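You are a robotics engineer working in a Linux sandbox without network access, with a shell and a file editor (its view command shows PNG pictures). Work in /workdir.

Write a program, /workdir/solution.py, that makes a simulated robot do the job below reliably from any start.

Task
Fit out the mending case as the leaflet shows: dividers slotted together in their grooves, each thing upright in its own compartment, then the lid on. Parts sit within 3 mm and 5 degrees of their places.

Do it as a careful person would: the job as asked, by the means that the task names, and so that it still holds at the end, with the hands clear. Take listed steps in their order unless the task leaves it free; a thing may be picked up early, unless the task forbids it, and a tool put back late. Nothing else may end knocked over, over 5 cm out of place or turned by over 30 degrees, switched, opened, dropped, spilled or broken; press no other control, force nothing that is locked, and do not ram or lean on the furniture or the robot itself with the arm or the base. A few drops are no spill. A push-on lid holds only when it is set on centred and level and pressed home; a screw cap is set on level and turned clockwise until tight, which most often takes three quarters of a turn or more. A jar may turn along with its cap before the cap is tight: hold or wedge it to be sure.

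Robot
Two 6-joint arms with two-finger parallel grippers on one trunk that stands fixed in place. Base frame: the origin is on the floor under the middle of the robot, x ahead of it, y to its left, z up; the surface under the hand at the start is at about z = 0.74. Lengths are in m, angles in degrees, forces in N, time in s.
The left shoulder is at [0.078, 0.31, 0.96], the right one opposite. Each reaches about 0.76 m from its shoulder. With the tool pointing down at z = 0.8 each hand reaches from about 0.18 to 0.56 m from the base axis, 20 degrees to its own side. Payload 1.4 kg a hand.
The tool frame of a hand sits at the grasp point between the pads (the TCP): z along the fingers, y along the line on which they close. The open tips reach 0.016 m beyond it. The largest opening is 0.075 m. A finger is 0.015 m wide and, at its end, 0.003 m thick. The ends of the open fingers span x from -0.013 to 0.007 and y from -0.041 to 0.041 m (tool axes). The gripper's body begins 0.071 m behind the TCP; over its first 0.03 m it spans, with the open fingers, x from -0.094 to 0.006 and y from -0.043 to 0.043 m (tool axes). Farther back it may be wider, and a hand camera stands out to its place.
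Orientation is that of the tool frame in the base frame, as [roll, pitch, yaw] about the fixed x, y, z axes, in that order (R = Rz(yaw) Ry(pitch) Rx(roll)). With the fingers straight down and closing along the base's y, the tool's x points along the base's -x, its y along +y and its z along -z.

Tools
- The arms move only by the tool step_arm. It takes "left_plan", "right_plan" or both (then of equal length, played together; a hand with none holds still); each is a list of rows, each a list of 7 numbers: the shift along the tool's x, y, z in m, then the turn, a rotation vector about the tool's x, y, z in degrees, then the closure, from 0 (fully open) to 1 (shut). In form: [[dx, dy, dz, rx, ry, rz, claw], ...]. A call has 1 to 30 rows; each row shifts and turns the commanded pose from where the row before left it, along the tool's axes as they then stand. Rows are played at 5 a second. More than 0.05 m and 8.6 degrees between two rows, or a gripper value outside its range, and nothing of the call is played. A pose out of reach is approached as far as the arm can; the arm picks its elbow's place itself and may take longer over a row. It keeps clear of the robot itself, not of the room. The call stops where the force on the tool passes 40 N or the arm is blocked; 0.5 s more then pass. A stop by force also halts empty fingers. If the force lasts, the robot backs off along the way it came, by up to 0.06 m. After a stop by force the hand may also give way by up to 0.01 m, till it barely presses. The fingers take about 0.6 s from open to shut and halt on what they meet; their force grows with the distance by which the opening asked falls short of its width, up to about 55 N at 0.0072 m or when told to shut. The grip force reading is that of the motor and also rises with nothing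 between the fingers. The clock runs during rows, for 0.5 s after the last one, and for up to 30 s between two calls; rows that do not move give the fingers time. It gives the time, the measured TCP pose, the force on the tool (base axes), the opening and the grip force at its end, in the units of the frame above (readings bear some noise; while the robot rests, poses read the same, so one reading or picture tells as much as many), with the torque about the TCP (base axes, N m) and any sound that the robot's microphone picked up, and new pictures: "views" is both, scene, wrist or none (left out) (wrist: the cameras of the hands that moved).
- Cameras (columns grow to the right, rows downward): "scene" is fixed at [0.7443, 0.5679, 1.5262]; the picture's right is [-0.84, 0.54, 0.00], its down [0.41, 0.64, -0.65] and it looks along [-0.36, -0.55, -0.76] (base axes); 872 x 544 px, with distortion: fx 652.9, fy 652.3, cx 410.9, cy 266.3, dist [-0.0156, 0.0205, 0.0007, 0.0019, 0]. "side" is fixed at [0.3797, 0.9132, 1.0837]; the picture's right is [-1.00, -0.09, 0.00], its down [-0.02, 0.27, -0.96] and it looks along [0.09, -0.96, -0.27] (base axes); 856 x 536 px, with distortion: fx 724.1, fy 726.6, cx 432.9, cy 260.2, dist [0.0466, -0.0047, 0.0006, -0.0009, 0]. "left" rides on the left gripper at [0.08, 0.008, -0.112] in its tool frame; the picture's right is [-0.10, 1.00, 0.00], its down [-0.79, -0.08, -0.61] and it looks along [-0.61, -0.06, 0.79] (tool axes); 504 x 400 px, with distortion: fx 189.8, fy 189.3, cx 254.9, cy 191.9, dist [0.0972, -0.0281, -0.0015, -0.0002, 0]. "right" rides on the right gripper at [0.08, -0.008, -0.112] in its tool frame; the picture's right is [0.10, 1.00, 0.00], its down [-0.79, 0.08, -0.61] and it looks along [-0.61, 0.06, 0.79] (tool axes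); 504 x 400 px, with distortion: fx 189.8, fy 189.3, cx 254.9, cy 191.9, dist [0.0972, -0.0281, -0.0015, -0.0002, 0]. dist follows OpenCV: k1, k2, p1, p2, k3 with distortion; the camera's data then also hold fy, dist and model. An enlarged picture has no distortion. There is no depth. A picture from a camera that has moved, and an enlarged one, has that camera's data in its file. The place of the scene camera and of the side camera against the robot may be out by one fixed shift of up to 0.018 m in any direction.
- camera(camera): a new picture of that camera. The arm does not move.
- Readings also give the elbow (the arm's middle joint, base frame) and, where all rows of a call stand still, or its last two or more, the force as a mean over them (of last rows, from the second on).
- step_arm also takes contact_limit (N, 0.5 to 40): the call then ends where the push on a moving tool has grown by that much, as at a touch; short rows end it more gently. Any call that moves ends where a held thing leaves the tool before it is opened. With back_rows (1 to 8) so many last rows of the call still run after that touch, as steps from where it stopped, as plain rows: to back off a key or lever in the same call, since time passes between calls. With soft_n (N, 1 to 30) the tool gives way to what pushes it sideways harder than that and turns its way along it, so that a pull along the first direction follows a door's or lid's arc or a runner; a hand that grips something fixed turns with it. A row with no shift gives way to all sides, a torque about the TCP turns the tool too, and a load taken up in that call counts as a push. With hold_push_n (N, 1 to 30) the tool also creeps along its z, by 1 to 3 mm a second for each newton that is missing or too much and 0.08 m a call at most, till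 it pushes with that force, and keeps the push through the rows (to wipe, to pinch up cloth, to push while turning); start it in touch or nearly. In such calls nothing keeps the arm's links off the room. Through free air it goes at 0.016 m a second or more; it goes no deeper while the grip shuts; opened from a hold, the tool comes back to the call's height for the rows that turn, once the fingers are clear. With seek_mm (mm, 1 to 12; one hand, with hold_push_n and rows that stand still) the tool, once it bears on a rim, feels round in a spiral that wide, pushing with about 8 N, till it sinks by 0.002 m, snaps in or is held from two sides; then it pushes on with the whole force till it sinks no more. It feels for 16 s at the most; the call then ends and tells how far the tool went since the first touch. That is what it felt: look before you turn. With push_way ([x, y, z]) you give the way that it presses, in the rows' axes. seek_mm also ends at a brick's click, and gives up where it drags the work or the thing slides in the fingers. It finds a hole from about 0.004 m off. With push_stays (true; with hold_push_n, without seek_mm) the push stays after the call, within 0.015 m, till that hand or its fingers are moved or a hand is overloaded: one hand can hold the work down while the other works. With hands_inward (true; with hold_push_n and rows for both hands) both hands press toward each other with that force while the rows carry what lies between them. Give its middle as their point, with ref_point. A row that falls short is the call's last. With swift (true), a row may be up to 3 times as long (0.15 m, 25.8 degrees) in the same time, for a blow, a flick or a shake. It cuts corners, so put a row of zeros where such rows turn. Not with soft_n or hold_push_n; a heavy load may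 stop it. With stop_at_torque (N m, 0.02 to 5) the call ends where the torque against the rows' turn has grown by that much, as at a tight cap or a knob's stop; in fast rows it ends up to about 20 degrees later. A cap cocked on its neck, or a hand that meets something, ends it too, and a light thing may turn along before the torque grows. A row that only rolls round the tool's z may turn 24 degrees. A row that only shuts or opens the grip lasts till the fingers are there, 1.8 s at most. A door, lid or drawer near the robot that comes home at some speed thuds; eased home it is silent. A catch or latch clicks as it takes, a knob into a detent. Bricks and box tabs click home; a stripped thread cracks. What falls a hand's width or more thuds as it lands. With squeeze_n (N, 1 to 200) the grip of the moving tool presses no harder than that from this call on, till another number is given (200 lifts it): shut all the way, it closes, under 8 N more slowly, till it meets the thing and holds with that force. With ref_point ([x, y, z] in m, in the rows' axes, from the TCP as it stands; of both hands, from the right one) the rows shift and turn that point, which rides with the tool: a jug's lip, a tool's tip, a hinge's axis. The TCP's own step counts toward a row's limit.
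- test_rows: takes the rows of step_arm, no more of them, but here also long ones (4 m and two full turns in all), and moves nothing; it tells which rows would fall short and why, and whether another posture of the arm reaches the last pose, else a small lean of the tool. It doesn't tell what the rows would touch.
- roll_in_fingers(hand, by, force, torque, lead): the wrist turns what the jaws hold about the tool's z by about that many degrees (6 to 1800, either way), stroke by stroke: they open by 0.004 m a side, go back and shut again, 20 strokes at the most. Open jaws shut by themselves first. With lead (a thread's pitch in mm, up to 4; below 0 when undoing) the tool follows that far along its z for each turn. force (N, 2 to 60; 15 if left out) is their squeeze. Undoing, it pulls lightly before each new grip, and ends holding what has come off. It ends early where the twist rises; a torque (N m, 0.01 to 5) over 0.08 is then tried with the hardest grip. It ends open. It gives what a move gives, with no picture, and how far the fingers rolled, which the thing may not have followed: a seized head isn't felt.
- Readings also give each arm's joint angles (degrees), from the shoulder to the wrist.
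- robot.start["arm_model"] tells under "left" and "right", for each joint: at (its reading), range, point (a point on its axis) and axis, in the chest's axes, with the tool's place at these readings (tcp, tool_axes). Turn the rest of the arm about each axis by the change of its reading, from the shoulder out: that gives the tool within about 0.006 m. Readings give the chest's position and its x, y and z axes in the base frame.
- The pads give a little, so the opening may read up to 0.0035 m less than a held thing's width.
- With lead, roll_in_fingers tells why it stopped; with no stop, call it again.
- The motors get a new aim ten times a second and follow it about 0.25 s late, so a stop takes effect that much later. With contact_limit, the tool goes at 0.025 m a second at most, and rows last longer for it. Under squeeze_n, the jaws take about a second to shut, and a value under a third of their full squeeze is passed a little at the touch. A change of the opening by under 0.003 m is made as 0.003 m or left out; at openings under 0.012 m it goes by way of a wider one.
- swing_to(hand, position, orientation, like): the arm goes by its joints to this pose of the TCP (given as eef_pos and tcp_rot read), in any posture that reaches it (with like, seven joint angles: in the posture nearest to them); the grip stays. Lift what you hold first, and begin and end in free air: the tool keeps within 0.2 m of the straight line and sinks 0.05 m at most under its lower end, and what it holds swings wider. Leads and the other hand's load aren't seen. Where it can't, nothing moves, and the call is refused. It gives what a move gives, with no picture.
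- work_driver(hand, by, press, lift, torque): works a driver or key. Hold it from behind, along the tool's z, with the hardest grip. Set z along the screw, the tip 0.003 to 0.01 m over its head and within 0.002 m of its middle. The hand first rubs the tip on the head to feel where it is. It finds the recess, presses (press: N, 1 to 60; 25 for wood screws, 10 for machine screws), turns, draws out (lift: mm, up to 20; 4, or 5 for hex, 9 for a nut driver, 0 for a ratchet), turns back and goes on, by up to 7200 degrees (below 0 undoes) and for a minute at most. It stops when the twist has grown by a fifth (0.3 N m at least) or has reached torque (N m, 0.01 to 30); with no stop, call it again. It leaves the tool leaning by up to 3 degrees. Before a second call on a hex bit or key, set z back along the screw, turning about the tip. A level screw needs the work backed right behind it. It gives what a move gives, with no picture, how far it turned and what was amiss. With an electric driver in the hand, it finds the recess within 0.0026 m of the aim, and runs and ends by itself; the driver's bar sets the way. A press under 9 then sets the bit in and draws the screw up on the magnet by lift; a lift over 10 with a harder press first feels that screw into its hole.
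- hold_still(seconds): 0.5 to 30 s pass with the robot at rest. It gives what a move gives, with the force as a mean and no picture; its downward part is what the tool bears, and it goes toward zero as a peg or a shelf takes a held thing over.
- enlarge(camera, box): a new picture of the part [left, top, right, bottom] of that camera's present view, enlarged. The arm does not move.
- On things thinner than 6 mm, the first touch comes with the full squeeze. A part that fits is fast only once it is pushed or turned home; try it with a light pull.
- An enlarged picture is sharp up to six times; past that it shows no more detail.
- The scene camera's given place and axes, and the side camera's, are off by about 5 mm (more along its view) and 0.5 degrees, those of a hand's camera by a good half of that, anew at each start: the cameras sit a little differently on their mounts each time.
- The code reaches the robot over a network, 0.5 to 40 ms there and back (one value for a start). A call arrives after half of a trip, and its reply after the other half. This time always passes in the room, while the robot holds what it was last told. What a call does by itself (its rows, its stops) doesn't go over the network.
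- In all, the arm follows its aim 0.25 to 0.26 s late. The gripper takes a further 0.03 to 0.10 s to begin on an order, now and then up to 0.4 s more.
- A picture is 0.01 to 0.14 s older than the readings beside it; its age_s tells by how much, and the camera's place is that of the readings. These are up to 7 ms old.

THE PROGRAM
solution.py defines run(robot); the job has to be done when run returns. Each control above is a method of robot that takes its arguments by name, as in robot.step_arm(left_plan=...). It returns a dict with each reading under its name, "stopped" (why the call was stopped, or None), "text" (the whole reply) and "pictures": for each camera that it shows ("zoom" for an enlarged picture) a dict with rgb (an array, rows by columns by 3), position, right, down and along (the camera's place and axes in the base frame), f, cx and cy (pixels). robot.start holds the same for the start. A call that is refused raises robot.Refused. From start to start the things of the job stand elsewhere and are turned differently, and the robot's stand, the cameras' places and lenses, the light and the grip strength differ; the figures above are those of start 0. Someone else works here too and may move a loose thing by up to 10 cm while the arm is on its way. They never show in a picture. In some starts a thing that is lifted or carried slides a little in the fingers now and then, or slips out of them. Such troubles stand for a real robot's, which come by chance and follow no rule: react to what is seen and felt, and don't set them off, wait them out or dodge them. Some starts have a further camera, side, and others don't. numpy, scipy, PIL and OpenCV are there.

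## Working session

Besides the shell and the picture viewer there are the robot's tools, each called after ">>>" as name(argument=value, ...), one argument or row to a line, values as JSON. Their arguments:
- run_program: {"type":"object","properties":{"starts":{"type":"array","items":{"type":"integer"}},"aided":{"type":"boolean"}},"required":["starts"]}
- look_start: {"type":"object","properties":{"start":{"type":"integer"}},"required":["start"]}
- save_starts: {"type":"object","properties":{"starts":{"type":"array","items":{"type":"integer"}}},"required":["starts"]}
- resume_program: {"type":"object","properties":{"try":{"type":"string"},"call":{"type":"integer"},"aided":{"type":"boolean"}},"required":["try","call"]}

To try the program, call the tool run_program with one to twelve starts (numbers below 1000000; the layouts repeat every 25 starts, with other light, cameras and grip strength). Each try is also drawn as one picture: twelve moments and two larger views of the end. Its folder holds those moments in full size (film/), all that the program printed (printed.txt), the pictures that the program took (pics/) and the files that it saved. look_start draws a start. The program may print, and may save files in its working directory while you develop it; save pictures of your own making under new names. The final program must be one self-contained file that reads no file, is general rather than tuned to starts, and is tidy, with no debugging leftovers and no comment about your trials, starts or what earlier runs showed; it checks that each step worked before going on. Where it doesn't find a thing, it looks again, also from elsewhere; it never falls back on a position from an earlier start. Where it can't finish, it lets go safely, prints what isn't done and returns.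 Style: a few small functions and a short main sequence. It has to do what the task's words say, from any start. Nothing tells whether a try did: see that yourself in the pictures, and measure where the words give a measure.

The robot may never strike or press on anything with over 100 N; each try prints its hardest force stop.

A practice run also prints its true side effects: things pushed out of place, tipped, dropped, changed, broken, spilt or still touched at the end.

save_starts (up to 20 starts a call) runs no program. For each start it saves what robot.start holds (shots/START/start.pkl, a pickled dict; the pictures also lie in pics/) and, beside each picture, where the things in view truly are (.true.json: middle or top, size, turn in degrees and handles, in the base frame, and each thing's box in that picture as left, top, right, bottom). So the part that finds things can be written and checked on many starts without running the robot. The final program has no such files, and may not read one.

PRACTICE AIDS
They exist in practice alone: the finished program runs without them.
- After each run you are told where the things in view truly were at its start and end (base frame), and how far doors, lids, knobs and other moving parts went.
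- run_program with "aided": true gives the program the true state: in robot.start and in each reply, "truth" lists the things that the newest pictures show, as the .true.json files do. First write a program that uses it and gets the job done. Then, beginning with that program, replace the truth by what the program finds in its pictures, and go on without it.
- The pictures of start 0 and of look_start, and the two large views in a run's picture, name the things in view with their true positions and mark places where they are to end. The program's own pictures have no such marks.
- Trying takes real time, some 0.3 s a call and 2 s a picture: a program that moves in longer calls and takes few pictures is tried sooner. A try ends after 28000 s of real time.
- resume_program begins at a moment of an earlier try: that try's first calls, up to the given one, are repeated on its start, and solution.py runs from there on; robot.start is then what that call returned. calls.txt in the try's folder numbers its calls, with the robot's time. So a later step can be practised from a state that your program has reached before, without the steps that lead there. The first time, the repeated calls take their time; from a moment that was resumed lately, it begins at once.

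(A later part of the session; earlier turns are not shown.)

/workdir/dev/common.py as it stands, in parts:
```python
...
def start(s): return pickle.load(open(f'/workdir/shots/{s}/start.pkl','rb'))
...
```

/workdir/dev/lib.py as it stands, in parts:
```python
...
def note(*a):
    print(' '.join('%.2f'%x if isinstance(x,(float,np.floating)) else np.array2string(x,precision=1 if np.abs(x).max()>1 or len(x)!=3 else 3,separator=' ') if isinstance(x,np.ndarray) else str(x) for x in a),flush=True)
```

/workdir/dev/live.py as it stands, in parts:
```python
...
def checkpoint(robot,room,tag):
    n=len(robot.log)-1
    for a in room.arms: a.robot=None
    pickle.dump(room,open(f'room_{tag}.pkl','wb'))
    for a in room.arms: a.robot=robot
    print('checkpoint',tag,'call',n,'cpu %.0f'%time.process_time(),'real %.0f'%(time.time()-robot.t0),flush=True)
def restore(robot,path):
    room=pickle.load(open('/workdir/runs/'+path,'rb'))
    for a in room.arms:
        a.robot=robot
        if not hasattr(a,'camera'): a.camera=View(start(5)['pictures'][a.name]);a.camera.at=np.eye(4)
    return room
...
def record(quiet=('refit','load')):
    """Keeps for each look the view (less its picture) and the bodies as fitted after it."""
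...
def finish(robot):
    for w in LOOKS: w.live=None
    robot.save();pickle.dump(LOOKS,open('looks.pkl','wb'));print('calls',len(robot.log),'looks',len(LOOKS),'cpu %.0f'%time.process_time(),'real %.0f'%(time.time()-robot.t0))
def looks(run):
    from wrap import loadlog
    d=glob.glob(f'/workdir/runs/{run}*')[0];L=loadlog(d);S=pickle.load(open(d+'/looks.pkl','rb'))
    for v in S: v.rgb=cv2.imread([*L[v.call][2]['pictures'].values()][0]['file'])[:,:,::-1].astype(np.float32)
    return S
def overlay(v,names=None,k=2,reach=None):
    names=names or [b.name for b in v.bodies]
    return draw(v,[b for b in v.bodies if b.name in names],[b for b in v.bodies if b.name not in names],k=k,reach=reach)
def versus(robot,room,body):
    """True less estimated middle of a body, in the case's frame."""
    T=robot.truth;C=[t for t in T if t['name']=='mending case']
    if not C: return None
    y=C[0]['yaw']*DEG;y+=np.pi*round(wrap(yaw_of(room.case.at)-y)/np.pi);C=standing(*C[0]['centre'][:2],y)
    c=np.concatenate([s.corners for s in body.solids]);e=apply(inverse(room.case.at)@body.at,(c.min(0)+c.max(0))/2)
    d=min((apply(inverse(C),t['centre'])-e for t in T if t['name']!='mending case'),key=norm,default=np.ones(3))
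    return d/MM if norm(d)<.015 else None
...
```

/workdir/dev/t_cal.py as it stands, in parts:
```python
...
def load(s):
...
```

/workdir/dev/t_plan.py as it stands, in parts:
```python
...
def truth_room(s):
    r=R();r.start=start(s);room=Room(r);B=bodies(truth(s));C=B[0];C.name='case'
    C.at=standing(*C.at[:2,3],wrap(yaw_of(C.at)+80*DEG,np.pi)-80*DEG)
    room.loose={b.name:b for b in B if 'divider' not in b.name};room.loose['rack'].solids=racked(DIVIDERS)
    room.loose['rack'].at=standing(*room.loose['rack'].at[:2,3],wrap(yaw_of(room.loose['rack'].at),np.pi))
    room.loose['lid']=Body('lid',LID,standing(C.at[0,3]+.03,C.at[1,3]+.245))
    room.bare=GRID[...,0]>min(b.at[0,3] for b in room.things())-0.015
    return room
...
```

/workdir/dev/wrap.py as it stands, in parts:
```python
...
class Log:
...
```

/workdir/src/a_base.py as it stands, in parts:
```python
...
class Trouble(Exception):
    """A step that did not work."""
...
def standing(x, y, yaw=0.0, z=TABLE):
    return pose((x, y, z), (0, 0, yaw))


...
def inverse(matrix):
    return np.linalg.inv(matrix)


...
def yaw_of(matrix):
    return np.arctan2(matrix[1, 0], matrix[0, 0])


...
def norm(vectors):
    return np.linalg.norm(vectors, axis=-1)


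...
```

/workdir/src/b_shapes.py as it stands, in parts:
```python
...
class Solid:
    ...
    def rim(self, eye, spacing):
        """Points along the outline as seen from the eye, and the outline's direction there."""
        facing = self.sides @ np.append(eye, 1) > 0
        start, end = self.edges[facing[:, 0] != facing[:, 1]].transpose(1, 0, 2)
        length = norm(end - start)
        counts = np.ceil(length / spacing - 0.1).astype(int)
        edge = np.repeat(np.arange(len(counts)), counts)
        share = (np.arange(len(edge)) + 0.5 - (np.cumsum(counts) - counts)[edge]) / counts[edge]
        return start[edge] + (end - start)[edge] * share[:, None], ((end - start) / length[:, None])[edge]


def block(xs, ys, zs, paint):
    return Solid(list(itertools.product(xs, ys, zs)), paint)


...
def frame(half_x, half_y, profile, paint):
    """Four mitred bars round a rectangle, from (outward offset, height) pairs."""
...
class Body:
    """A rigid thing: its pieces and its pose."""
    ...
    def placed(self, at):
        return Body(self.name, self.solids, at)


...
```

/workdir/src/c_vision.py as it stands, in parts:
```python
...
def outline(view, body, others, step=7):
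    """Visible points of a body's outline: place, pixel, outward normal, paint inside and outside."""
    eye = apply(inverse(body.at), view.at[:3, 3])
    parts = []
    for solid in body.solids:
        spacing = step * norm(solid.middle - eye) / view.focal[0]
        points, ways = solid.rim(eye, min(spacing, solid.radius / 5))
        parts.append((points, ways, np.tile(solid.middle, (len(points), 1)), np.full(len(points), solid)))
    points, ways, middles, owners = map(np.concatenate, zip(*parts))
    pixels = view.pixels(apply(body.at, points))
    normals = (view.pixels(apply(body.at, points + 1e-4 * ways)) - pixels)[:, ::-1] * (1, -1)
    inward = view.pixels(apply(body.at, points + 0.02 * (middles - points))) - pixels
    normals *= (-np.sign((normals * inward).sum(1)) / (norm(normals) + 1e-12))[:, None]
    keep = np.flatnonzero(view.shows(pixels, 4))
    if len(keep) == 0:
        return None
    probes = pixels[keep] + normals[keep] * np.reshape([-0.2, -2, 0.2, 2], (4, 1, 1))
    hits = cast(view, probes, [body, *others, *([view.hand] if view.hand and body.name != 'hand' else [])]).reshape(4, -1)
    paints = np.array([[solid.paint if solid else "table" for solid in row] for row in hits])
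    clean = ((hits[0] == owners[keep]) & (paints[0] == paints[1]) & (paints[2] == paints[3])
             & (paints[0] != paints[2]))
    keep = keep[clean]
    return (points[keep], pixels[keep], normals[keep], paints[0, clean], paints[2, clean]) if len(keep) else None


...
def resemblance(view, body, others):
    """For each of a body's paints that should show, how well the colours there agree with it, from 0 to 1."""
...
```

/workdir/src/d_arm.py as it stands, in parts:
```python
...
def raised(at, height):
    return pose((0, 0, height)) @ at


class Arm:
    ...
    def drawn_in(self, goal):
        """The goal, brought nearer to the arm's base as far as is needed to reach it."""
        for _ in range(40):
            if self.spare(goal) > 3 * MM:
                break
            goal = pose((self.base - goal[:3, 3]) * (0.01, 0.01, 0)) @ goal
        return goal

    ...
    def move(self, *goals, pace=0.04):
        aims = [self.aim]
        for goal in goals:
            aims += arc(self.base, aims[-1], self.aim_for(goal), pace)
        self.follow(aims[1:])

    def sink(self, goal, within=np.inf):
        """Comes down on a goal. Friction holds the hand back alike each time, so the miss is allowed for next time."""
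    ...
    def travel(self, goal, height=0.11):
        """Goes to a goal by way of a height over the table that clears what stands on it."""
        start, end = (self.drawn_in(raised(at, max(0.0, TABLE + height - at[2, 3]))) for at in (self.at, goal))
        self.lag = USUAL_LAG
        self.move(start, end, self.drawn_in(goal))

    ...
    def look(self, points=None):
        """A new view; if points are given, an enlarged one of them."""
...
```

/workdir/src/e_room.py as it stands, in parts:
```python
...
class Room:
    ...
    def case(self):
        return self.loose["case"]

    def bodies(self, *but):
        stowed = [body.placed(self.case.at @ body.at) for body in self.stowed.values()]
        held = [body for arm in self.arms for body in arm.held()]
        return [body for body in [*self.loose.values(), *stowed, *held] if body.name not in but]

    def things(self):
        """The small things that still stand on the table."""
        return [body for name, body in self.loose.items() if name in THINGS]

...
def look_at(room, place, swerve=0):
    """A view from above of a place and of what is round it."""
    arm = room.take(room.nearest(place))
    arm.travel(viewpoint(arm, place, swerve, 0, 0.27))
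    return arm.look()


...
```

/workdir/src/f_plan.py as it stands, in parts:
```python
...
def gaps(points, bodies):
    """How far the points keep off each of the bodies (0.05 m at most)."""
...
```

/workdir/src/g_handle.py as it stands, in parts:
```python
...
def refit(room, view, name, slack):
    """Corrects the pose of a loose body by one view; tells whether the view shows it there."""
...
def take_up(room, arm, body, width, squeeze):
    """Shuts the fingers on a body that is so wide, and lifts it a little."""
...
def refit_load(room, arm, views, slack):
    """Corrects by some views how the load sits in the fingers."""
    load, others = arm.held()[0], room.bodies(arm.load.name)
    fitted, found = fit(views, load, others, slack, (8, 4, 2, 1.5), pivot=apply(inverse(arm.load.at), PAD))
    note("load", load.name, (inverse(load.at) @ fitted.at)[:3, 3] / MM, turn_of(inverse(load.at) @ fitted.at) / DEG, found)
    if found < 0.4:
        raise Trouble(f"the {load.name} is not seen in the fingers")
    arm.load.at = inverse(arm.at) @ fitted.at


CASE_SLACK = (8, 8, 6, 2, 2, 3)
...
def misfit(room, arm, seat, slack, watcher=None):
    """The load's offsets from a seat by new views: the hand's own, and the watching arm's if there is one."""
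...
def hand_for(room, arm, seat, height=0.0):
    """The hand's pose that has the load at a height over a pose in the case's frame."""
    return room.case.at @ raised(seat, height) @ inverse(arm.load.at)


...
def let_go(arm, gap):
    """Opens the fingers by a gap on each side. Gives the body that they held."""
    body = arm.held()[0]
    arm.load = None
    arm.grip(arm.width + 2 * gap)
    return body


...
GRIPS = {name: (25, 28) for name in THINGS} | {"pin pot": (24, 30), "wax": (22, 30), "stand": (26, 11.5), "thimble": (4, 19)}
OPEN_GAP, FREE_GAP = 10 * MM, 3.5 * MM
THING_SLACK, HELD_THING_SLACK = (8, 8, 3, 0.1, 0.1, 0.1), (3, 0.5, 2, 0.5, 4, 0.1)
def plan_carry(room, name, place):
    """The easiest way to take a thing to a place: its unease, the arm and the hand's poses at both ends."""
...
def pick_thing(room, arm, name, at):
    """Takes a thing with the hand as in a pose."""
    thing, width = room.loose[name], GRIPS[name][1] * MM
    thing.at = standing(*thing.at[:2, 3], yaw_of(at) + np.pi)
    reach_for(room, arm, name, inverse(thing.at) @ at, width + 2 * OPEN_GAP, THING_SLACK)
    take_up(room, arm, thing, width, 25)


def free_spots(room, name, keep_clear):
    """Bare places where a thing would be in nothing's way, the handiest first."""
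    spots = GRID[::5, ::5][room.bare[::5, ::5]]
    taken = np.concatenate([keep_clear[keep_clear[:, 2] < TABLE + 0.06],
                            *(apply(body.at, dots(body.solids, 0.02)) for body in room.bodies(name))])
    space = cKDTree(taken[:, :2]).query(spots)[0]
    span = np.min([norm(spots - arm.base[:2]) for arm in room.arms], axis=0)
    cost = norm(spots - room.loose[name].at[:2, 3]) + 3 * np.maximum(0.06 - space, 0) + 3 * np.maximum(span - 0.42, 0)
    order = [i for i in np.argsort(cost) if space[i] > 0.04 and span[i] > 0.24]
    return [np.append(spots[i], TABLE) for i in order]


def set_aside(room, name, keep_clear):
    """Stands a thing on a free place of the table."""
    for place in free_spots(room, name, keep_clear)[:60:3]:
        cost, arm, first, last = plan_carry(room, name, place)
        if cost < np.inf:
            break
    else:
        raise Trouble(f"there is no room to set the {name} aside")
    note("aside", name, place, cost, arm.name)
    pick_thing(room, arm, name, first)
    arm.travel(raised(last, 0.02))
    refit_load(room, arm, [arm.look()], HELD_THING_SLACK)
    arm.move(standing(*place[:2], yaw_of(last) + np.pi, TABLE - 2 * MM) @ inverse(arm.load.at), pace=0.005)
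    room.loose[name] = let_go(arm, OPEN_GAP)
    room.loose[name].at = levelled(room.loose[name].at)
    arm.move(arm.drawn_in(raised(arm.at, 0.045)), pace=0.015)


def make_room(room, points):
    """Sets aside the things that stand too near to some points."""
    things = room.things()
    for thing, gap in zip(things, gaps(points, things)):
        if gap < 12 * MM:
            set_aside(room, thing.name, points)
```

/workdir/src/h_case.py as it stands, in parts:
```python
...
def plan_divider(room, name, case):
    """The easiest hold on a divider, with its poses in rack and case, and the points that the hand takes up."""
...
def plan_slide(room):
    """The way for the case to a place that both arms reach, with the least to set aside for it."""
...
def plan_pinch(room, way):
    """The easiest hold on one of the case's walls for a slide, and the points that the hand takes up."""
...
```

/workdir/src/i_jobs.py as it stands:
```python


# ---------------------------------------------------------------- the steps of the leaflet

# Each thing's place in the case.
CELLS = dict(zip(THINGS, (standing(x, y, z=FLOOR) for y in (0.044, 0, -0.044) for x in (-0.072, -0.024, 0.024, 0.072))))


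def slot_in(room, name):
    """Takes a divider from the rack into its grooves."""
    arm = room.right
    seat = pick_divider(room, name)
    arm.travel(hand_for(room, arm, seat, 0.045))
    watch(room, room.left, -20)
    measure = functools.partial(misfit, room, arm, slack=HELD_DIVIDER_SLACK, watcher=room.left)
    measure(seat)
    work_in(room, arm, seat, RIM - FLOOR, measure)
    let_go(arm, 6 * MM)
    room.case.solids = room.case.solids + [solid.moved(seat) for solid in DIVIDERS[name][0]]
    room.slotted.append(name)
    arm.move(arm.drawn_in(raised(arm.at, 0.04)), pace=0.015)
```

```bash
cd /workdir; cat >> src/i_jobs.py <<'EOF'


def seat_of(room, name):
    """A thing's place in the case's frame."""
    return raised(room.stowed["stand"].at, 24 * MM) if name == "thimble" else CELLS[name]


def sight_stowed(room, view, body):
    """A thing that stands in the case, with its pose in the case's frame corrected by a view; and how sure that is."""
    others = room.bodies(body.name)
    fitted, found = fit([view], body.placed(room.case.at @ body.at), others, (4, 4, 0.2, 0.1, 0.1, 0.1), (8, 4, 2))
    at = inverse(room.case.at) @ fitted.at
    return body.placed(standing(*at[:2, 3], yaw_of(at), body.at[2, 3])), found * max(resemblance(view, fitted, others))


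def put_in(room, arm, seat):
    """Stands the held thing on its seat, and takes hold of it again as long as it stands off centre."""
    name = arm.load.name
    arm.travel(hand_for(room, arm, seat, 0.04))
    misfit(room, arm, seat, HELD_THING_SLACK)
    for attempt in range(5):
        arm.sink(hand_for(room, arm, seat, 4 * MM), 1.2 * MM)
        arm.move(hand_for(room, arm, seat, -2 * MM), pace=0.004)
        room.stowed[name] = let_go(arm, FREE_GAP).placed(seat)
        view = arm.look()
        refit(room, view, "case", CASE_SLACK)
        thing, sure = sight_stowed(room, view, room.stowed.pop(name))
        note("stood", name, (thing.at - seat)[:3, 3] / MM, sure)
        if sure < 0.2:
            raise Trouble(f"the {name} does not stand in its place")
        if norm((thing.at - seat)[:2, 3]) < 1.5 * MM or attempt == 4:
            break
        take_up(room, arm, thing.placed(room.case.at @ thing.at), GRIPS[name][1] * MM, 25)
    room.stowed[name] = thing
    arm.move(arm.drawn_in(raised(arm.at, 0.045)), pace=0.012)


def stow(room, name):
    """Takes a thing from the table to its place in the case, by way of the middle if one arm does not reach both."""
    seat = seat_of(room, name)
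    if plan_carry(room, name, (room.case.at @ seat)[:3, 3])[0] > 8:
        set_aside(room, name, np.zeros((0, 3)), MIDDLE)
    cost, arm, first, last = plan_carry(room, name, (room.case.at @ seat)[:3, 3])
    if cost == np.inf:
        raise Trouble(f"the {name} is out of reach")
    note("stow", name, cost, arm.name, np.arccos(-first[2, 2]) / DEG)
    pick_thing(room, arm, name, first)
    put_in(room, arm, standing(*seat[:2, 3], yaw_of(inverse(room.case.at) @ last) + np.pi, seat[2, 3]))
EOF
python3 - <<'EOF'
p='/workdir/src/g_handle.py';s=open(p).read()
s=s.replace("def free_spots(room, name, keep_clear):","def free_spots(room, name, keep_clear, near):")
s=s.replace("norm(spots - room.loose[name].at[:2, 3]) + 3","norm(spots - near) + 3")
s=s.replace("def set_aside(room, name, keep_clear):","def set_aside(room, name, keep_clear, near):").replace("Stands a thing on a free place of the table.","Stands a thing on a free place of the table near a point.")
s=s.replace("free_spots(room, name, keep_clear)[","free_spots(room, name, keep_clear, near)[")
s=s.replace("set_aside(room, thing.name, points)","set_aside(room, thing.name, points, thing.at[:2, 3])")
s=s.replace("OPEN_GAP, FREE_GAP =","MIDDLE = np.array([0.3, 0])  # where both arms reach with ease\nOPEN_GAP, FREE_GAP =")
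open(p,'w').write(s)
EOF
cat > dev/t_all.py <<'EOF'
# offline dry run of the planning on true layouts
from t_plan import *
import lib
def aside(room,name,keep,near):
    for place in free_spots(room,name,keep,near)[:60:3]:
        c=plan_carry(room,name,place)[0]
        if c<np.inf: room.loose[name].at=standing(*place[:2]);return c
    raise Trouble('no room for '+name)
def room_for(room,pts):
    T=room.things();n=0
    for t,g in zip(T,gaps(pts,T)):
        if g<.012: aside(room,t.name,pts,t.at[:2,3]);n+=1
    return n
for s in [int(a) for a in sys.argv[1:]] or range(25):
    room=truth_room(s);t=time.time();out=[]
    try:
        way,swept=plan_slide(room);n=0
        if way:
            hold,hand=plan_pinch(room,way);n=room_for(room,np.concatenate([swept,hand,*(plan_divider(room,k,way[-1])[3] for k in DIVIDERS)]));room.case.at=way[-1]
        for k in DIVIDERS: n+=room_for(room,plan_divider(room,k,room.case.at)[3])
        room.loose['rack'].solids=RACK
        for k in THINGS:
            if k not in room.loose: out.append('?');room.stowed[k]=Body(k,THINGS[k],seat_of(room,k));continue
            seat=seat_of(room,k);P=(room.case.at@seat)[:3,3];c=plan_carry(room,k,P);r=''
            if c[0]>8: r='R%.0f>%.0f>'%(c[0],aside(room,k,np.zeros((0,3)),MIDDLE));c=plan_carry(room,k,P)
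            out.append(r+('%s%.0f:%.1f'%(c[1].name[0],np.arccos(-c[2][2,2])/DEG,c[0]) if c[0]<np.inf else 'INF'))
            room.stowed[k]=room.loose.pop(k).placed(seat)
    except Trouble as e: out.append('TROUBLE '+str(e))
    print(s,n,*out,'%.0fs'%(time.time()-t),flush=True)
EOF
(dev/py dev/t_all.py $(seq 0 12) > /tmp/a1.txt 2>&1 &  dev/py dev/t_all.py $(seq 13 24) > /tmp/a2.txt 2>&1; wait); cat /tmp/a1.txt /tmp/a2.txt
```

```text
0 0 l40:1.2 l15:0.4 l20:0.2 l30:0.7 l25:0.5 l20:0.1 r25:0.1 r25:0.4 l20:0.7 l20:0.3 ? ? ? 5s
1 0 l20:0.5 l20:0.2 l20:0.2 l25:0.4 r35:0.6 l15:0.2 r25:0.2 r15:0.9 r30:0.6 l20:0.3 ? ? ? 4s
2 5 l20:0.5 l20:0.2 l20:0.2 l20:0.3 r30:0.5 l20:0.3 r20:0.1 l20:0.4 l45:2.3 l20:0.3 ? ? ? 9s
3 5 l20:0.4 l15:0.3 l20:0.3 l20:0.3 l20:0.3 l30:1.3 r20:0.1 l20:0.3 r25:0.5 r20:0.4 ? ? ? 12s
4 3 r20:0.4 l20:0.5 r30:0.5 l20:0.5 l15:0.4 l20:0.2 r20:0.2 l20:0.2 l20:0.7 l20:0.5 ? ? ? 10s
5 1 l20:0.4 l20:0.2 r30:0.3 l25:0.3 l20:0.4 l20:0.2 r25:0.1 l20:0.3 l20:0.7 l15:0.4 ? ? ? 8s
6 3 l20:0.5 l20:0.2 r25:0.3 r25:0.4 l25:0.5 l20:0.1 r20:0.2 l15:0.4 l15:0.8 l20:0.3 ? ? ? 12s
7 2 l20:0.5 l20:0.2 l20:0.2 r25:0.4 l20:0.4 l20:0.2 r20:0.1 l20:0.3 r25:0.5 l20:0.4 ? ? ? 11s
8 3 l20:0.5 l20:0.1 l20:0.2 r25:0.3 l20:0.5 l20:0.1 r20:0.1 l20:0.4 r30:0.6 l20:0.2 ? ? ? 11s
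9 1 l20:1.1 l20:0.5 r30:0.5 r35:0.9 r20:0.3 r30:0.4 r25:0.2 l10:0.6 r20:0.7 l15:0.5 ? ? ? 11s
10 4 l20:0.5 l20:0.1 l30:0.4 r25:0.4 l25:0.5 l20:0.1 l20:0.1 r20:0.4 l20:0.6 l20:0.2 ? ? ? 7s
11 2 l20:0.5 l20:0.3 r25:0.2 r25:0.5 r25:0.3 l20:0.2 r20:0.1 l25:0.3 l20:0.7 l20:0.5 ? ? ? 8s
12 3 l20:0.5 l15:0.3 l20:0.2 l20:0.4 l20:0.5 l20:0.1 r20:0.1 l20:0.4 r30:0.6 l20:0.3 ? ? ? 9s
13 1 l25:0.5 l25:0.2 r25:0.3 r25:0.4 l25:0.5 l20:0.2 r20:0.1 r25:0.4 r30:0.6 l20:0.3 ? ? ? 7s
14 6 l20:0.4 l20:0.1 l25:0.2 l25:0.5 r25:0.3 l20:0.1 r20:0.1 r20:0.3 l20:0.6 l20:0.2 ? ? ? 9s
15 1 l30:0.7 l25:0.2 r25:0.3 r25:0.4 l20:0.5 l20:0.1 r20:0.1 r25:0.4 r30:0.6 l20:0.5 ? ? ? 7s
16 2 l15:0.6 l15:0.3 l20:0.2 l20:0.3 l20:0.4 l20:0.2 r25:0.1 l20:0.3 l15:0.7 l20:0.3 ? ? ? 11s
17 0 l25:0.5 l25:0.2 r30:0.4 r25:0.5 l35:0.7 l20:0.1 r40:0.8 r20:0.4 r30:0.5 l20:0.3 ? ? ? 5s
18 0 l20:0.6 r35:0.6 r25:0.6 r25:0.4 l25:0.5 l20:0.1 r20:0.1 l25:0.4 r30:0.5 l20:0.3 ? ? ? 4s
19 3 l25:0.4 l25:0.4 r25:0.2 r20:0.5 r25:0.3 l25:0.2 r20:0.1 r25:0.5 r25:0.4 l20:0.4 ? ? ? 9s
20 1 l25:0.4 l20:0.2 r25:0.2 r20:0.5 l25:0.4 l10:0.4 r20:0.1 l20:0.3 l20:0.7 l15:0.4 ? ? ? 7s
21 3 l20:0.5 r25:0.3 r30:0.5 l20:0.5 l20:0.4 l20:0.2 l20:0.2 r30:0.5 l20:0.7 r20:0.4 ? ? ? 11s
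22 2 l20:0.5 l20:0.4 r25:0.5 l30:0.7 r20:0.4 l20:0.2 r30:0.4 l20:0.3 r20:0.7 l20:0.4 ? ? ? 8s
23 0 l20:0.6 l20:0.8 r25:0.3 r20:0.5 l20:0.5 l20:0.2 r20:0.2 l25:0.4 r30:0.6 l20:0.3 ? ? ? 4s
24 5 l25:0.5 l20:0.2 r25:0.2 r20:0.4 r30:0.4 l20:0.2 l20:0.2 r25:0.4 l20:0.6 l20:0.3 ? ? ? 9s
```

```bash
cd /workdir; tail -3 runs/025_start5/calls.txt; cat > solution.py <<'EOF'
import sys
sys.path.insert(0,'/workdir/dev')
from live import *
def run(robot):
    robot=Log(robot);record(('refit','load','miss','side'))
    try:
        room=restore(robot,'025_start5/room_div4.pkl')
        for i,name in enumerate(THINGS):
            stow(room,name);d=versus(robot,room,room.bodies()[-1])
            if d is not None: print('  true-est',d.round(1))
            checkpoint(robot,room,f'thing{i}') if i in(3,7,11,12) else None
        look_at(room,room.case.at[:3,3])
    except Trouble as e: print('TROUBLE',e)
    finally: finish(robot)
EOF
```

```text
235 432.6 s step_arm
236 434.2 s step_arm
237 434.2 s camera
```

>>> resume_program(
  try="025_start5",
  call=236,
  aided=true,
)

```text
start 5: the program ran to its end; ended at 496 s after 35 calls; force stops 0; side effects: mc brown wool is still touched; picture: runs/026_start5/film.png
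truly, at the start (base frame, m): mending case middle [0.574, 0.069, 0.754], turned -81.0 degrees; long divider middle [0.525, -0.12, 0.757], turned 178.0 degrees; long divider middle [0.523, -0.19, 0.757], turned 178.0 degrees; short divider middle [0.527, -0.085, 0.757], turned 178.0 degrees; short divider middle [0.524, -0.155, 0.757], turned 178.0 degrees; short divider middle [0.522, -0.225, 0.757], turned 178.0 degrees; grey darning wool middle [0.4, 0.139, 0.761], turned -26.0 degrees; brown darning wool middle [0.397, 0.321, 0.761], turned 147.0 degrees; blue darning wool middle [0.381, -0.198, 0.761], turned -95.0 degrees; black darning wool middle [0.345, -0.127, 0.761], turned 42.0 degrees; red button tube middle [0.338, 0.173, 0.762], turned 1.0 degrees; white button tube middle [0.334, 0.371, 0.762], turned 14.0 degrees; green button tube middle [0.607, -0.297, 0.762], turned 166.0 degrees; purple needle case middle [0.318, -0.029, 0.763], turned 86.0 degrees; orange pin pot middle [0.382, 0.251, 0.758], turned -36.0 degrees; yellow beeswax block middle [0.304, 0.233, 0.757], turned -147.0 degrees
truly, at the end (base frame, m): mending case middle [0.479, 0.072, 0.754], turned -81.0 degrees; long divider middle [0.501, 0.076, 0.757], turned -81.0 degrees; long divider middle [0.457, 0.068, 0.757], turned -81.0 degrees; short divider middle [0.48, 0.072, 0.757], turned -171.0 degrees; short divider middle [0.472, 0.119, 0.757], turned -171.0 degrees; short divider middle [0.487, 0.025, 0.757], turned -171.0 degrees; grey darning wool middle [0.513, 0.15, 0.767], turned -18.0 degrees; brown darning wool middle [0.518, 0.106, 0.809], turned 108.0 degrees; blue darning wool middle [0.381, -0.198, 0.761], turned -95.0 degrees; black darning wool middle [0.345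, -0.127, 0.761], turned 42.0 degrees; red button tube middle [0.338, 0.173, 0.762], turned 1.0 degrees; white button tube middle [0.334, 0.371, 0.762], turned 14.0 degrees; green button tube middle [0.607, -0.297, 0.762], turned 166.0 degrees; purple needle case middle [0.318, -0.029, 0.763], turned 86.0 degrees; orange pin pot middle [0.382, 0.251, 0.758], turned -36.0 degrees; yellow beeswax block middle [0.304, 0.233, 0.757], turned -147.0 degrees
stow grey wool 0.48 left 20.00
grip grey wool 27.70
stood grey wool [-1.7 -1.   0. ] 0.56
grip grey wool 27.70
stood grey wool [-0.049  0.727  0.   ] 0.46
  true-est [ 0.3  1.1 -0. ]
stow brown wool 0.55 left 20.00
grip brown wool 28.10
TROUBLE the brown wool is not seen in the fingers
calls 36 looks 9 cpu 4 real 59
```

```bash
cd /workdir; cat runs/026_start5/notes.txt; dev/py - <<'EOF'
from live import *
S=looks('026')
im=[overlay(S[i],None,2,3)[:600,200:800] for i in (2,4,8)]
cv2.imwrite('view/m.png',np.hstack(im))
EOF
```

```text
[-1] stow grey wool 0.48 left 20.00
[0] refit grey wool [ 0.3  0.8 -1.8] [-0.002 -0.008  0.   ] 0.95 0.85
[1] refit grey wool [-0.9  1.2  1.7] [ 0.    -0.002 -0.   ] 0.87 0.69
[2] refit grey wool [-0.133 -0.309  0.018] [ 0.003 -0.    -0.   ] 0.88 0.69
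[2] grip grey wool 27.70
[3] refit case [ 0.3  1.3 -2.3] [0.237 0.192 0.158] 0.96 0.87
[3] load grey wool [ 1.1 -0.  -0.4] [-0.1 -1.1 -0. ] 0.84
[4] refit case [-0.673 -0.444  0.433] [ 0.317  0.231 -0.012] 0.92 0.84
[4] stood grey wool [-1.7 -1.   0. ] 0.56
[4] grip grey wool 27.70
[5] refit case [-0.431 -0.91   0.179] [ 0.314  0.165 -0.112] 0.92 0.85
[5] stood grey wool [-0.049  0.727  0.   ] 0.46
[5] stow brown wool 0.55 left 20.00
[6] refit brown wool [ 2.8 -0.7 -3.1] [ 0.014 -0.014  0.   ] 0.94 0.85
[7] refit brown wool [ 0.5 -1.5  0.2] [ 0.013 -0.008  0.   ] 0.96 0.89
[7] grip brown wool 28.10
[8] refit case [ 0.  -1.6  0.7] [ 0.249 -0.168 -0.148] 0.95 0.82
[8] load brown wool [-0.766  0.021  0.165] [ 0.041 -0.143 -0.   ] 0.31
```

View /workdir/view/m.png

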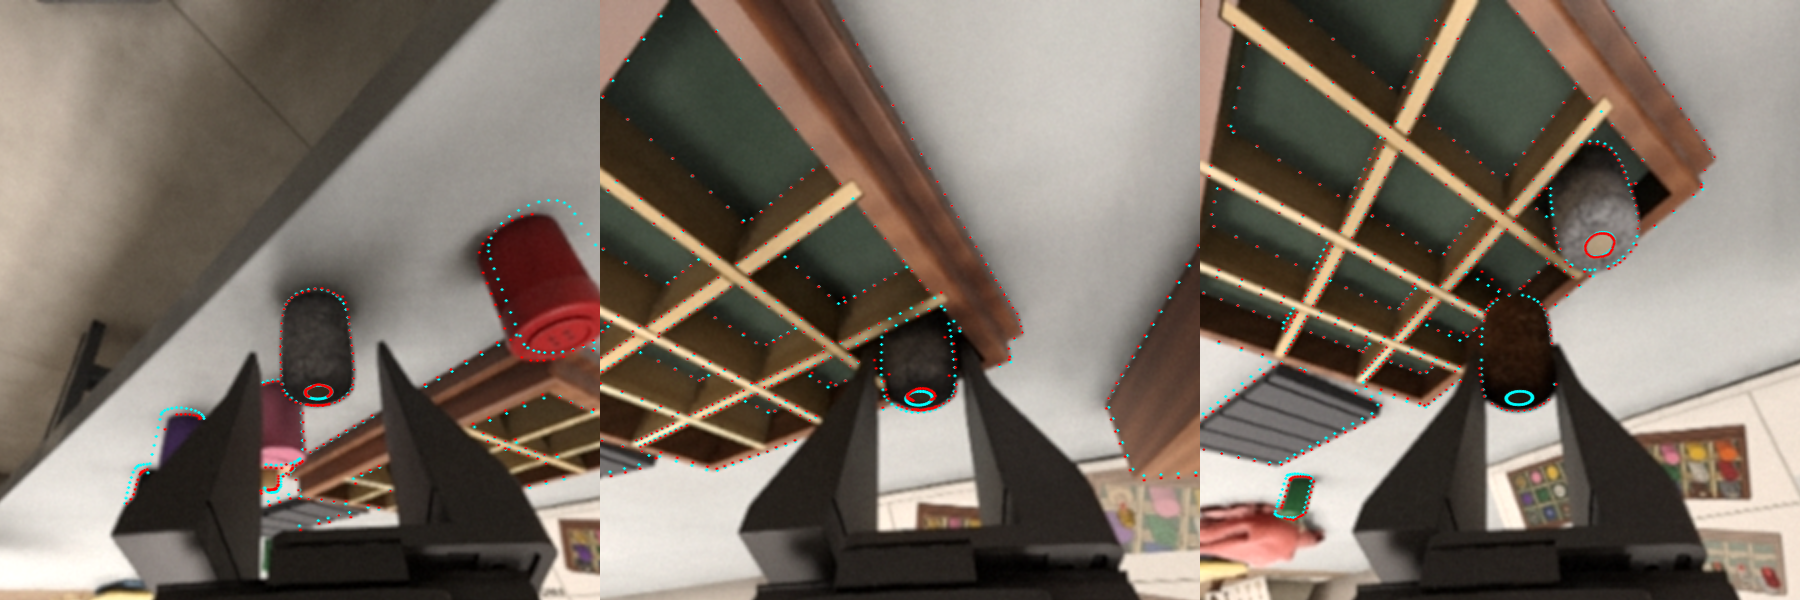

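```bash
cd /workdir; python3 - <<'EOF'
p='/workdir/src/b_shapes.py';s=open(p).read()
old=s[s.index("        length = norm(end - start)"):s.index("def block(")]
new='''        way = (end - start) / norm(end - start)[:, None]
        shares = np.maximum(norm(end - start) / spacing, len(way) < 9)  # each edge of a block gets a point
        edge, part = np.divmod(np.interp(np.arange(0.5, shares.sum()), np.append(0, shares.cumsum()), range(len(way) + 1)), 1)
        edge = edge.astype(int)
        return start[edge] + (end - start)[edge] * part[:, None], way[edge]


'''
s=s.replace(old,new);open(p,'w').write(s)
p='/workdir/src/c_vision.py';s=open(p).read()
s=s.replace("solid.rim(eye, min(spacing, solid.radius / 5))","solid.rim(eye, min(spacing, max(solid.radius / 5, 3 * MM)))");open(p,'w').write(s)
p='/workdir/src/g_handle.py';s=open(p).read()
s=s.replace('''    if found < 0.4:
        raise Trouble(f"the {load.name} is not seen''','''    if found < 0.15:
        raise Trouble(f"the {load.name} is not seen''');open(p,'w').write(s)
p='/workdir/src/i_jobs.py';s=open(p).read()
old=s[s.index("def put_in("):s.index("def stow(")]
new='''def put_in(room, arm, seat):
    """Stands the held thing on its seat, and takes hold of it again as long as it stands off centre."""
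    name, hold = arm.load.name, inverse(arm.load.at)
    arm.travel(hand_for(room, arm, seat, 0.04))
    misfit(room, arm, seat, HELD_THING_SLACK)
    for attempt in range(5):
        arm.sink(hand_for(room, arm, seat, 4 * MM), 1.2 * MM)
        arm.move(hand_for(room, arm, seat, -2 * MM), pace=0.004)
        thing = let_go(arm, FREE_GAP).placed(seat)
        arm.move(arm.drawn_in(raised(arm.at, 0.05)), pace=0.012)
        view = arm.look()
        refit(room, view, "case", CASE_SLACK)
        thing, sure = sight_stowed(room, view, thing)
        note("stood", name, (thing.at - seat)[:3, 3] / MM, sure)
        if sure < 0.2:
            raise Trouble(f"the {name} does not stand in its place")
        if norm((thing.at - seat)[:2, 3]) < (1.6 + 0.2 * attempt) * MM:
            room.stowed[name] = thing
            return
        arm.sink(room.case.at @ thing.at @ hold, 1.2 * MM)
        take_up(room, arm, thing.placed(room.case.at @ thing.at), GRIPS[name][1] * MM, 25)
    raise Trouble(f"the {name} cannot be centred")


'''
s=s.replace(old,new);open(p,'w').write(s)
EOF
dev/py dev/t_find.py 2>&1 | tail -12; cat dev/t_find.py
```

```text
-- 0 lid 0.51; rac 0.35; gre 0.80; bro 0.91; blu 0.58; bla 0.87; red 0.70; whi 0.86; gre 0.81; nee 0.61; pin 0.70; wax 0.65; cha 0.68; sta 0.77; thi 0.58; 10.2 s
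-- 1 lid 0.58; rac 0.52; gre 0.92; bro 0.69; blu 0.60; bla 0.77; red 0.52; whi 0.89; gre 0.68; nee 0.69; pin 0.45; wax 0.54; cha 0.44; sta 0.71; thi 0.58; 10.4 s
-- 2 lid 0.65; rac 0.55; gre 0.89; bro 0.87; blu 0.48; bla 0.82; red 0.62; whi 0.82; gre 0.65; nee 0.69; pin 0.81; wax 0.75; cha 0.73; sta 0.83; thi 0.69; 9.7 s
-- 4 lid 0.70; rac 0.66; gre 0.88; bro 0.85; blu 0.12; bla 0.91; red 0.58; whi 0.75; gre 0.75; nee 0.66; pin 0.65; wax 0.78; cha 0.74; sta 0.73; thi 0.51; 10.1 s
-- 10 lid 0.54; rac 0.49; gre 0.77; bro 0.89; blu 0.43; bla 0.64; red 0.72; whi 0.87; gre 0.79; nee 0.75; pin 0.70; wax 0.82; cha 0.55; sta 0.70; thi 0.64; 10.2 s
-- 12 lid 0.65; rac 0.52; gre 0.89; bro 0.70; blu 0.63; bla 0.89; red 0.78; whi 0.75; gre 0.81; nee 0.70; pin 0.50; wax 0.72; cha 0.70; sta 0.83; thi 0.59; 9.7 s
-- 14 lid 0.65; rac 0.57; gre 0.61; bro 0.82; blu 0.66; bla 0.85; red 0.57; whi 0.90; gre 0.72; nee 0.67; pin 0.73; wax 0.77; cha 0.70; sta 0.68; thi 0.62; 9.8 s
-- 17 lid 0.68; rac 0.45; gre 0.94; bro 0.83; blu 0.43; bla 0.78; red 0.62; whi 0.84; gre 0.74; nee 0.68; pin 0.64; wax 0.61; cha 0.32; sta 0.70; thi 0.40; 12.9 s
-- 19 lid 0.65; rac 0.73; gre 0.89; bro 0.89; blu 0.53; bla 0.80; red 0.77; whi 0.91; gre 0.69; nee 0.76; pin 0.65; wax 0.84; cha 0.69; sta 0.83; thi 0.73; 9.0 s
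-- 21 lid 0.64; rac 0.62; gre 0.86; bro 0.83; blu 0.50; bla 0.85; red 0.55; whi 0.65; gre 0.78; nee 0.80; pin 0.65; wax 0.74; cha 0.77; sta 0.80; thi 0.54; 9.2 s
from col4 import *
import time
for s in [int(a) for a in sys.argv[1:]] or STARTS:
    views,TB=scene(s);T={b.name:b for b in TB};B=TB[:1];t=time.time();print('--',s,end=' ')
    for n,sol in [('lid',LID),('rack',racked(DIVIDERS))]+list(THINGS.items()):
        b,q=search(views,n,sol,B);B.append(b)
        e=norm((b.at-T[n].at)[:2,3])*1000 if n in T else -1
        print('%s %.2f%s;'%(n[:3],q,' BAD' if e>15 else ''),end=' ')
    print('%.1f s'%(time.time()-t))
```

>>> resume_program(
  try="025_start5",
  call=236,
  aided=true,
)

```text
start 5: the program ran to its end; ended at 903 s after 264 calls; force stops 0; side effects: none; picture: runs/027_start5/film.png
truly, at the start (base frame, m): mending case middle [0.574, 0.069, 0.754], turned -81.0 degrees; long divider middle [0.525, -0.12, 0.757], turned 178.0 degrees; long divider middle [0.523, -0.19, 0.757], turned 178.0 degrees; short divider middle [0.527, -0.085, 0.757], turned 178.0 degrees; short divider middle [0.524, -0.155, 0.757], turned 178.0 degrees; short divider middle [0.522, -0.225, 0.757], turned 178.0 degrees; grey darning wool middle [0.4, 0.139, 0.761], turned -26.0 degrees; brown darning wool middle [0.397, 0.321, 0.761], turned 147.0 degrees; blue darning wool middle [0.381, -0.198, 0.761], turned -95.0 degrees; black darning wool middle [0.345, -0.127, 0.761], turned 42.0 degrees; red button tube middle [0.338, 0.173, 0.762], turned 1.0 degrees; white button tube middle [0.334, 0.371, 0.762], turned 14.0 degrees; green button tube middle [0.607, -0.297, 0.762], turned 166.0 degrees; purple needle case middle [0.318, -0.029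, 0.763], turned 86.0 degrees; orange pin pot middle [0.382, 0.251, 0.758], turned -36.0 degrees; yellow beeswax block middle [0.304, 0.233, 0.757], turned -147.0 degrees
truly, at the end (base frame, m): mending case middle [0.479, 0.072, 0.754], turned -81.0 degrees; long divider middle [0.501, 0.076, 0.757], turned -81.0 degrees; long divider middle [0.458, 0.069, 0.757], turned -81.0 degrees; short divider middle [0.479, 0.072, 0.757], turned -171.0 degrees; short divider middle [0.472, 0.12, 0.757], turned -171.0 degrees; short divider middle [0.487, 0.025, 0.757], turned -171.0 degrees; grey darning wool middle [0.511, 0.152, 0.767], turned -18.0 degrees; brown darning wool middle [0.519, 0.103, 0.767], turned 107.0 degrees; blue darning wool middle [0.526, 0.056, 0.767], turned -63.0 degrees; black darning wool middle [0.536, 0.01, 0.767], turned 44.0 degrees; red button tube middle [0.466, 0.144, 0.768], turned 4.0 degrees; white button tube middle [0.475, 0.097, 0.768], turned -17.0 degrees; green button tube middle [0.481, 0.048, 0.768], turned -166.0 degrees; purple needle case middle [0.492, 0.0, 0.769], turned 74.0 degrees; orange pin pot middle [0.423, 0.137, 0.764], turned -41.0 degrees; yellow beeswax block middle [0.43, 0.088, 0.763], turned -166.0 degrees
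stow grey wool 0.48 left 20.00
grip grey wool 27.70
stood grey wool [-1.5 -1.2  0. ] 0.81
grip grey wool 27.70
stood grey wool [-1.6 -0.1  0. ] 0.78
  true-est [-0.4  0.2 -0. ]
stow brown wool 0.54 left 20.00
grip brown wool 28.10
stood brown wool [-2.   0.3  0. ] 0.74
grip brown wool 27.90
stood brown wool [-0.282  0.113  0.   ] 0.79
  true-est [-0.1  0.2 -0. ]
stow blue wool 0.64 right 30.00
grip blue wool 28.10
stood blue wool [ 2.3 -0.9  0. ] 0.75
grip blue wool 27.90
stood blue wool [ 0.529 -0.911  0.   ] 0.80
  true-est [-1.4  0.8 -0. ]
stow black wool 0.60 right 25.00
grip black wool 28.10
stood black wool [ 1.1 -1.6  0. ] 0.87
grip black wool 28.10
stood black wool [-0.5  1.3  0. ] 0.80
  true-est [-1.4  1.3 -0. ]
checkpoint thing3 call 98 cpu 8 real 168
stow red button tube 0.52 left 20.00
grip red button tube 26.00
stood red button tube [-0.531 -0.729  0.   ] 0.53
  true-est [-0.6 -0.8  0.9]
stow white button tube 0.67 left 15.00
grip white button tube 26.00
stood white button tube [-1.2  0.3  0. ] 0.43
  true-est [-0.1 -0.4  0.8]
stow green button tube 0.58 right 25.00
grip green button tube 25.80
stood green button tube [ 0.7 -2.5  0. ] 0.50
grip green button tube 25.80
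stood green button tube [-0.1 -1.5  0. ] 0.58
  true-est [ 0.1 -0.3  0.9]
stow needle case 0.54 right 20.00
grip needle case 25.80
stood needle case [ 1.2 -1.3  0. ] 0.32
grip needle case 26.00
stood needle case [0.6 1.8 0. ] 0.41
grip needle case 26.00
stood needle case [1.1 0.7 0. ] 0.40
  true-est [-0.1 -0.1  0. ]
checkpoint thing7 call 181 cpu 15 real 301
stow pin pot 0.66 left 20.00
grip pin pot 28.90
stood pin pot [-1.  -0.4  0. ] 0.47
  true-est [ 0.1 -0.7 -0.5]
stow wax 0.78 right 30.00
grip wax 28.70
stood wax [ 0.084 -0.996  0.   ] 0.64
  true-est [ 0.4 -0.9 -0.5]
stow chalk 0.56 right 20.00
grip chalk 27.20
stood chalk [0.21 0.62 0.  ] 0.27
stow stand 0.14 right 20.00
grip stand 10.30
stood stand [-0.021 -0.532  0.   ] 0.42
checkpoint thing11 call 245 cpu 25 real 403
stow thimble 1.01 right 20.00
grip thimble 17.30
stood thimble [0.93  0.738 0.   ] 0.58
checkpoint thing12 call 260 cpu 28 real 428
calls 265 looks 63 cpu 28 real 435
```

```bash
cd /workdir; dev/py - <<'EOF'
from live import *
S=looks('027')
I=[i for i,v in enumerate(S) if not v.load and any(b.name=='case' for b in v.bodies)]
im=[overlay(S[i],['case'],2)[:600,200:800] for i in (58,61)]+[cv2.resize(np.clip(S[-1].rgb[:,:,::-1]*1.2,0,255).astype(np.uint8),None,fx=3,fy=3,interpolation=cv2.INTER_CUBIC)[:600,400:1100]]
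cv2.imwrite('view/m.png',np.hstack(im))
EOF
```

```text
(no output)
```

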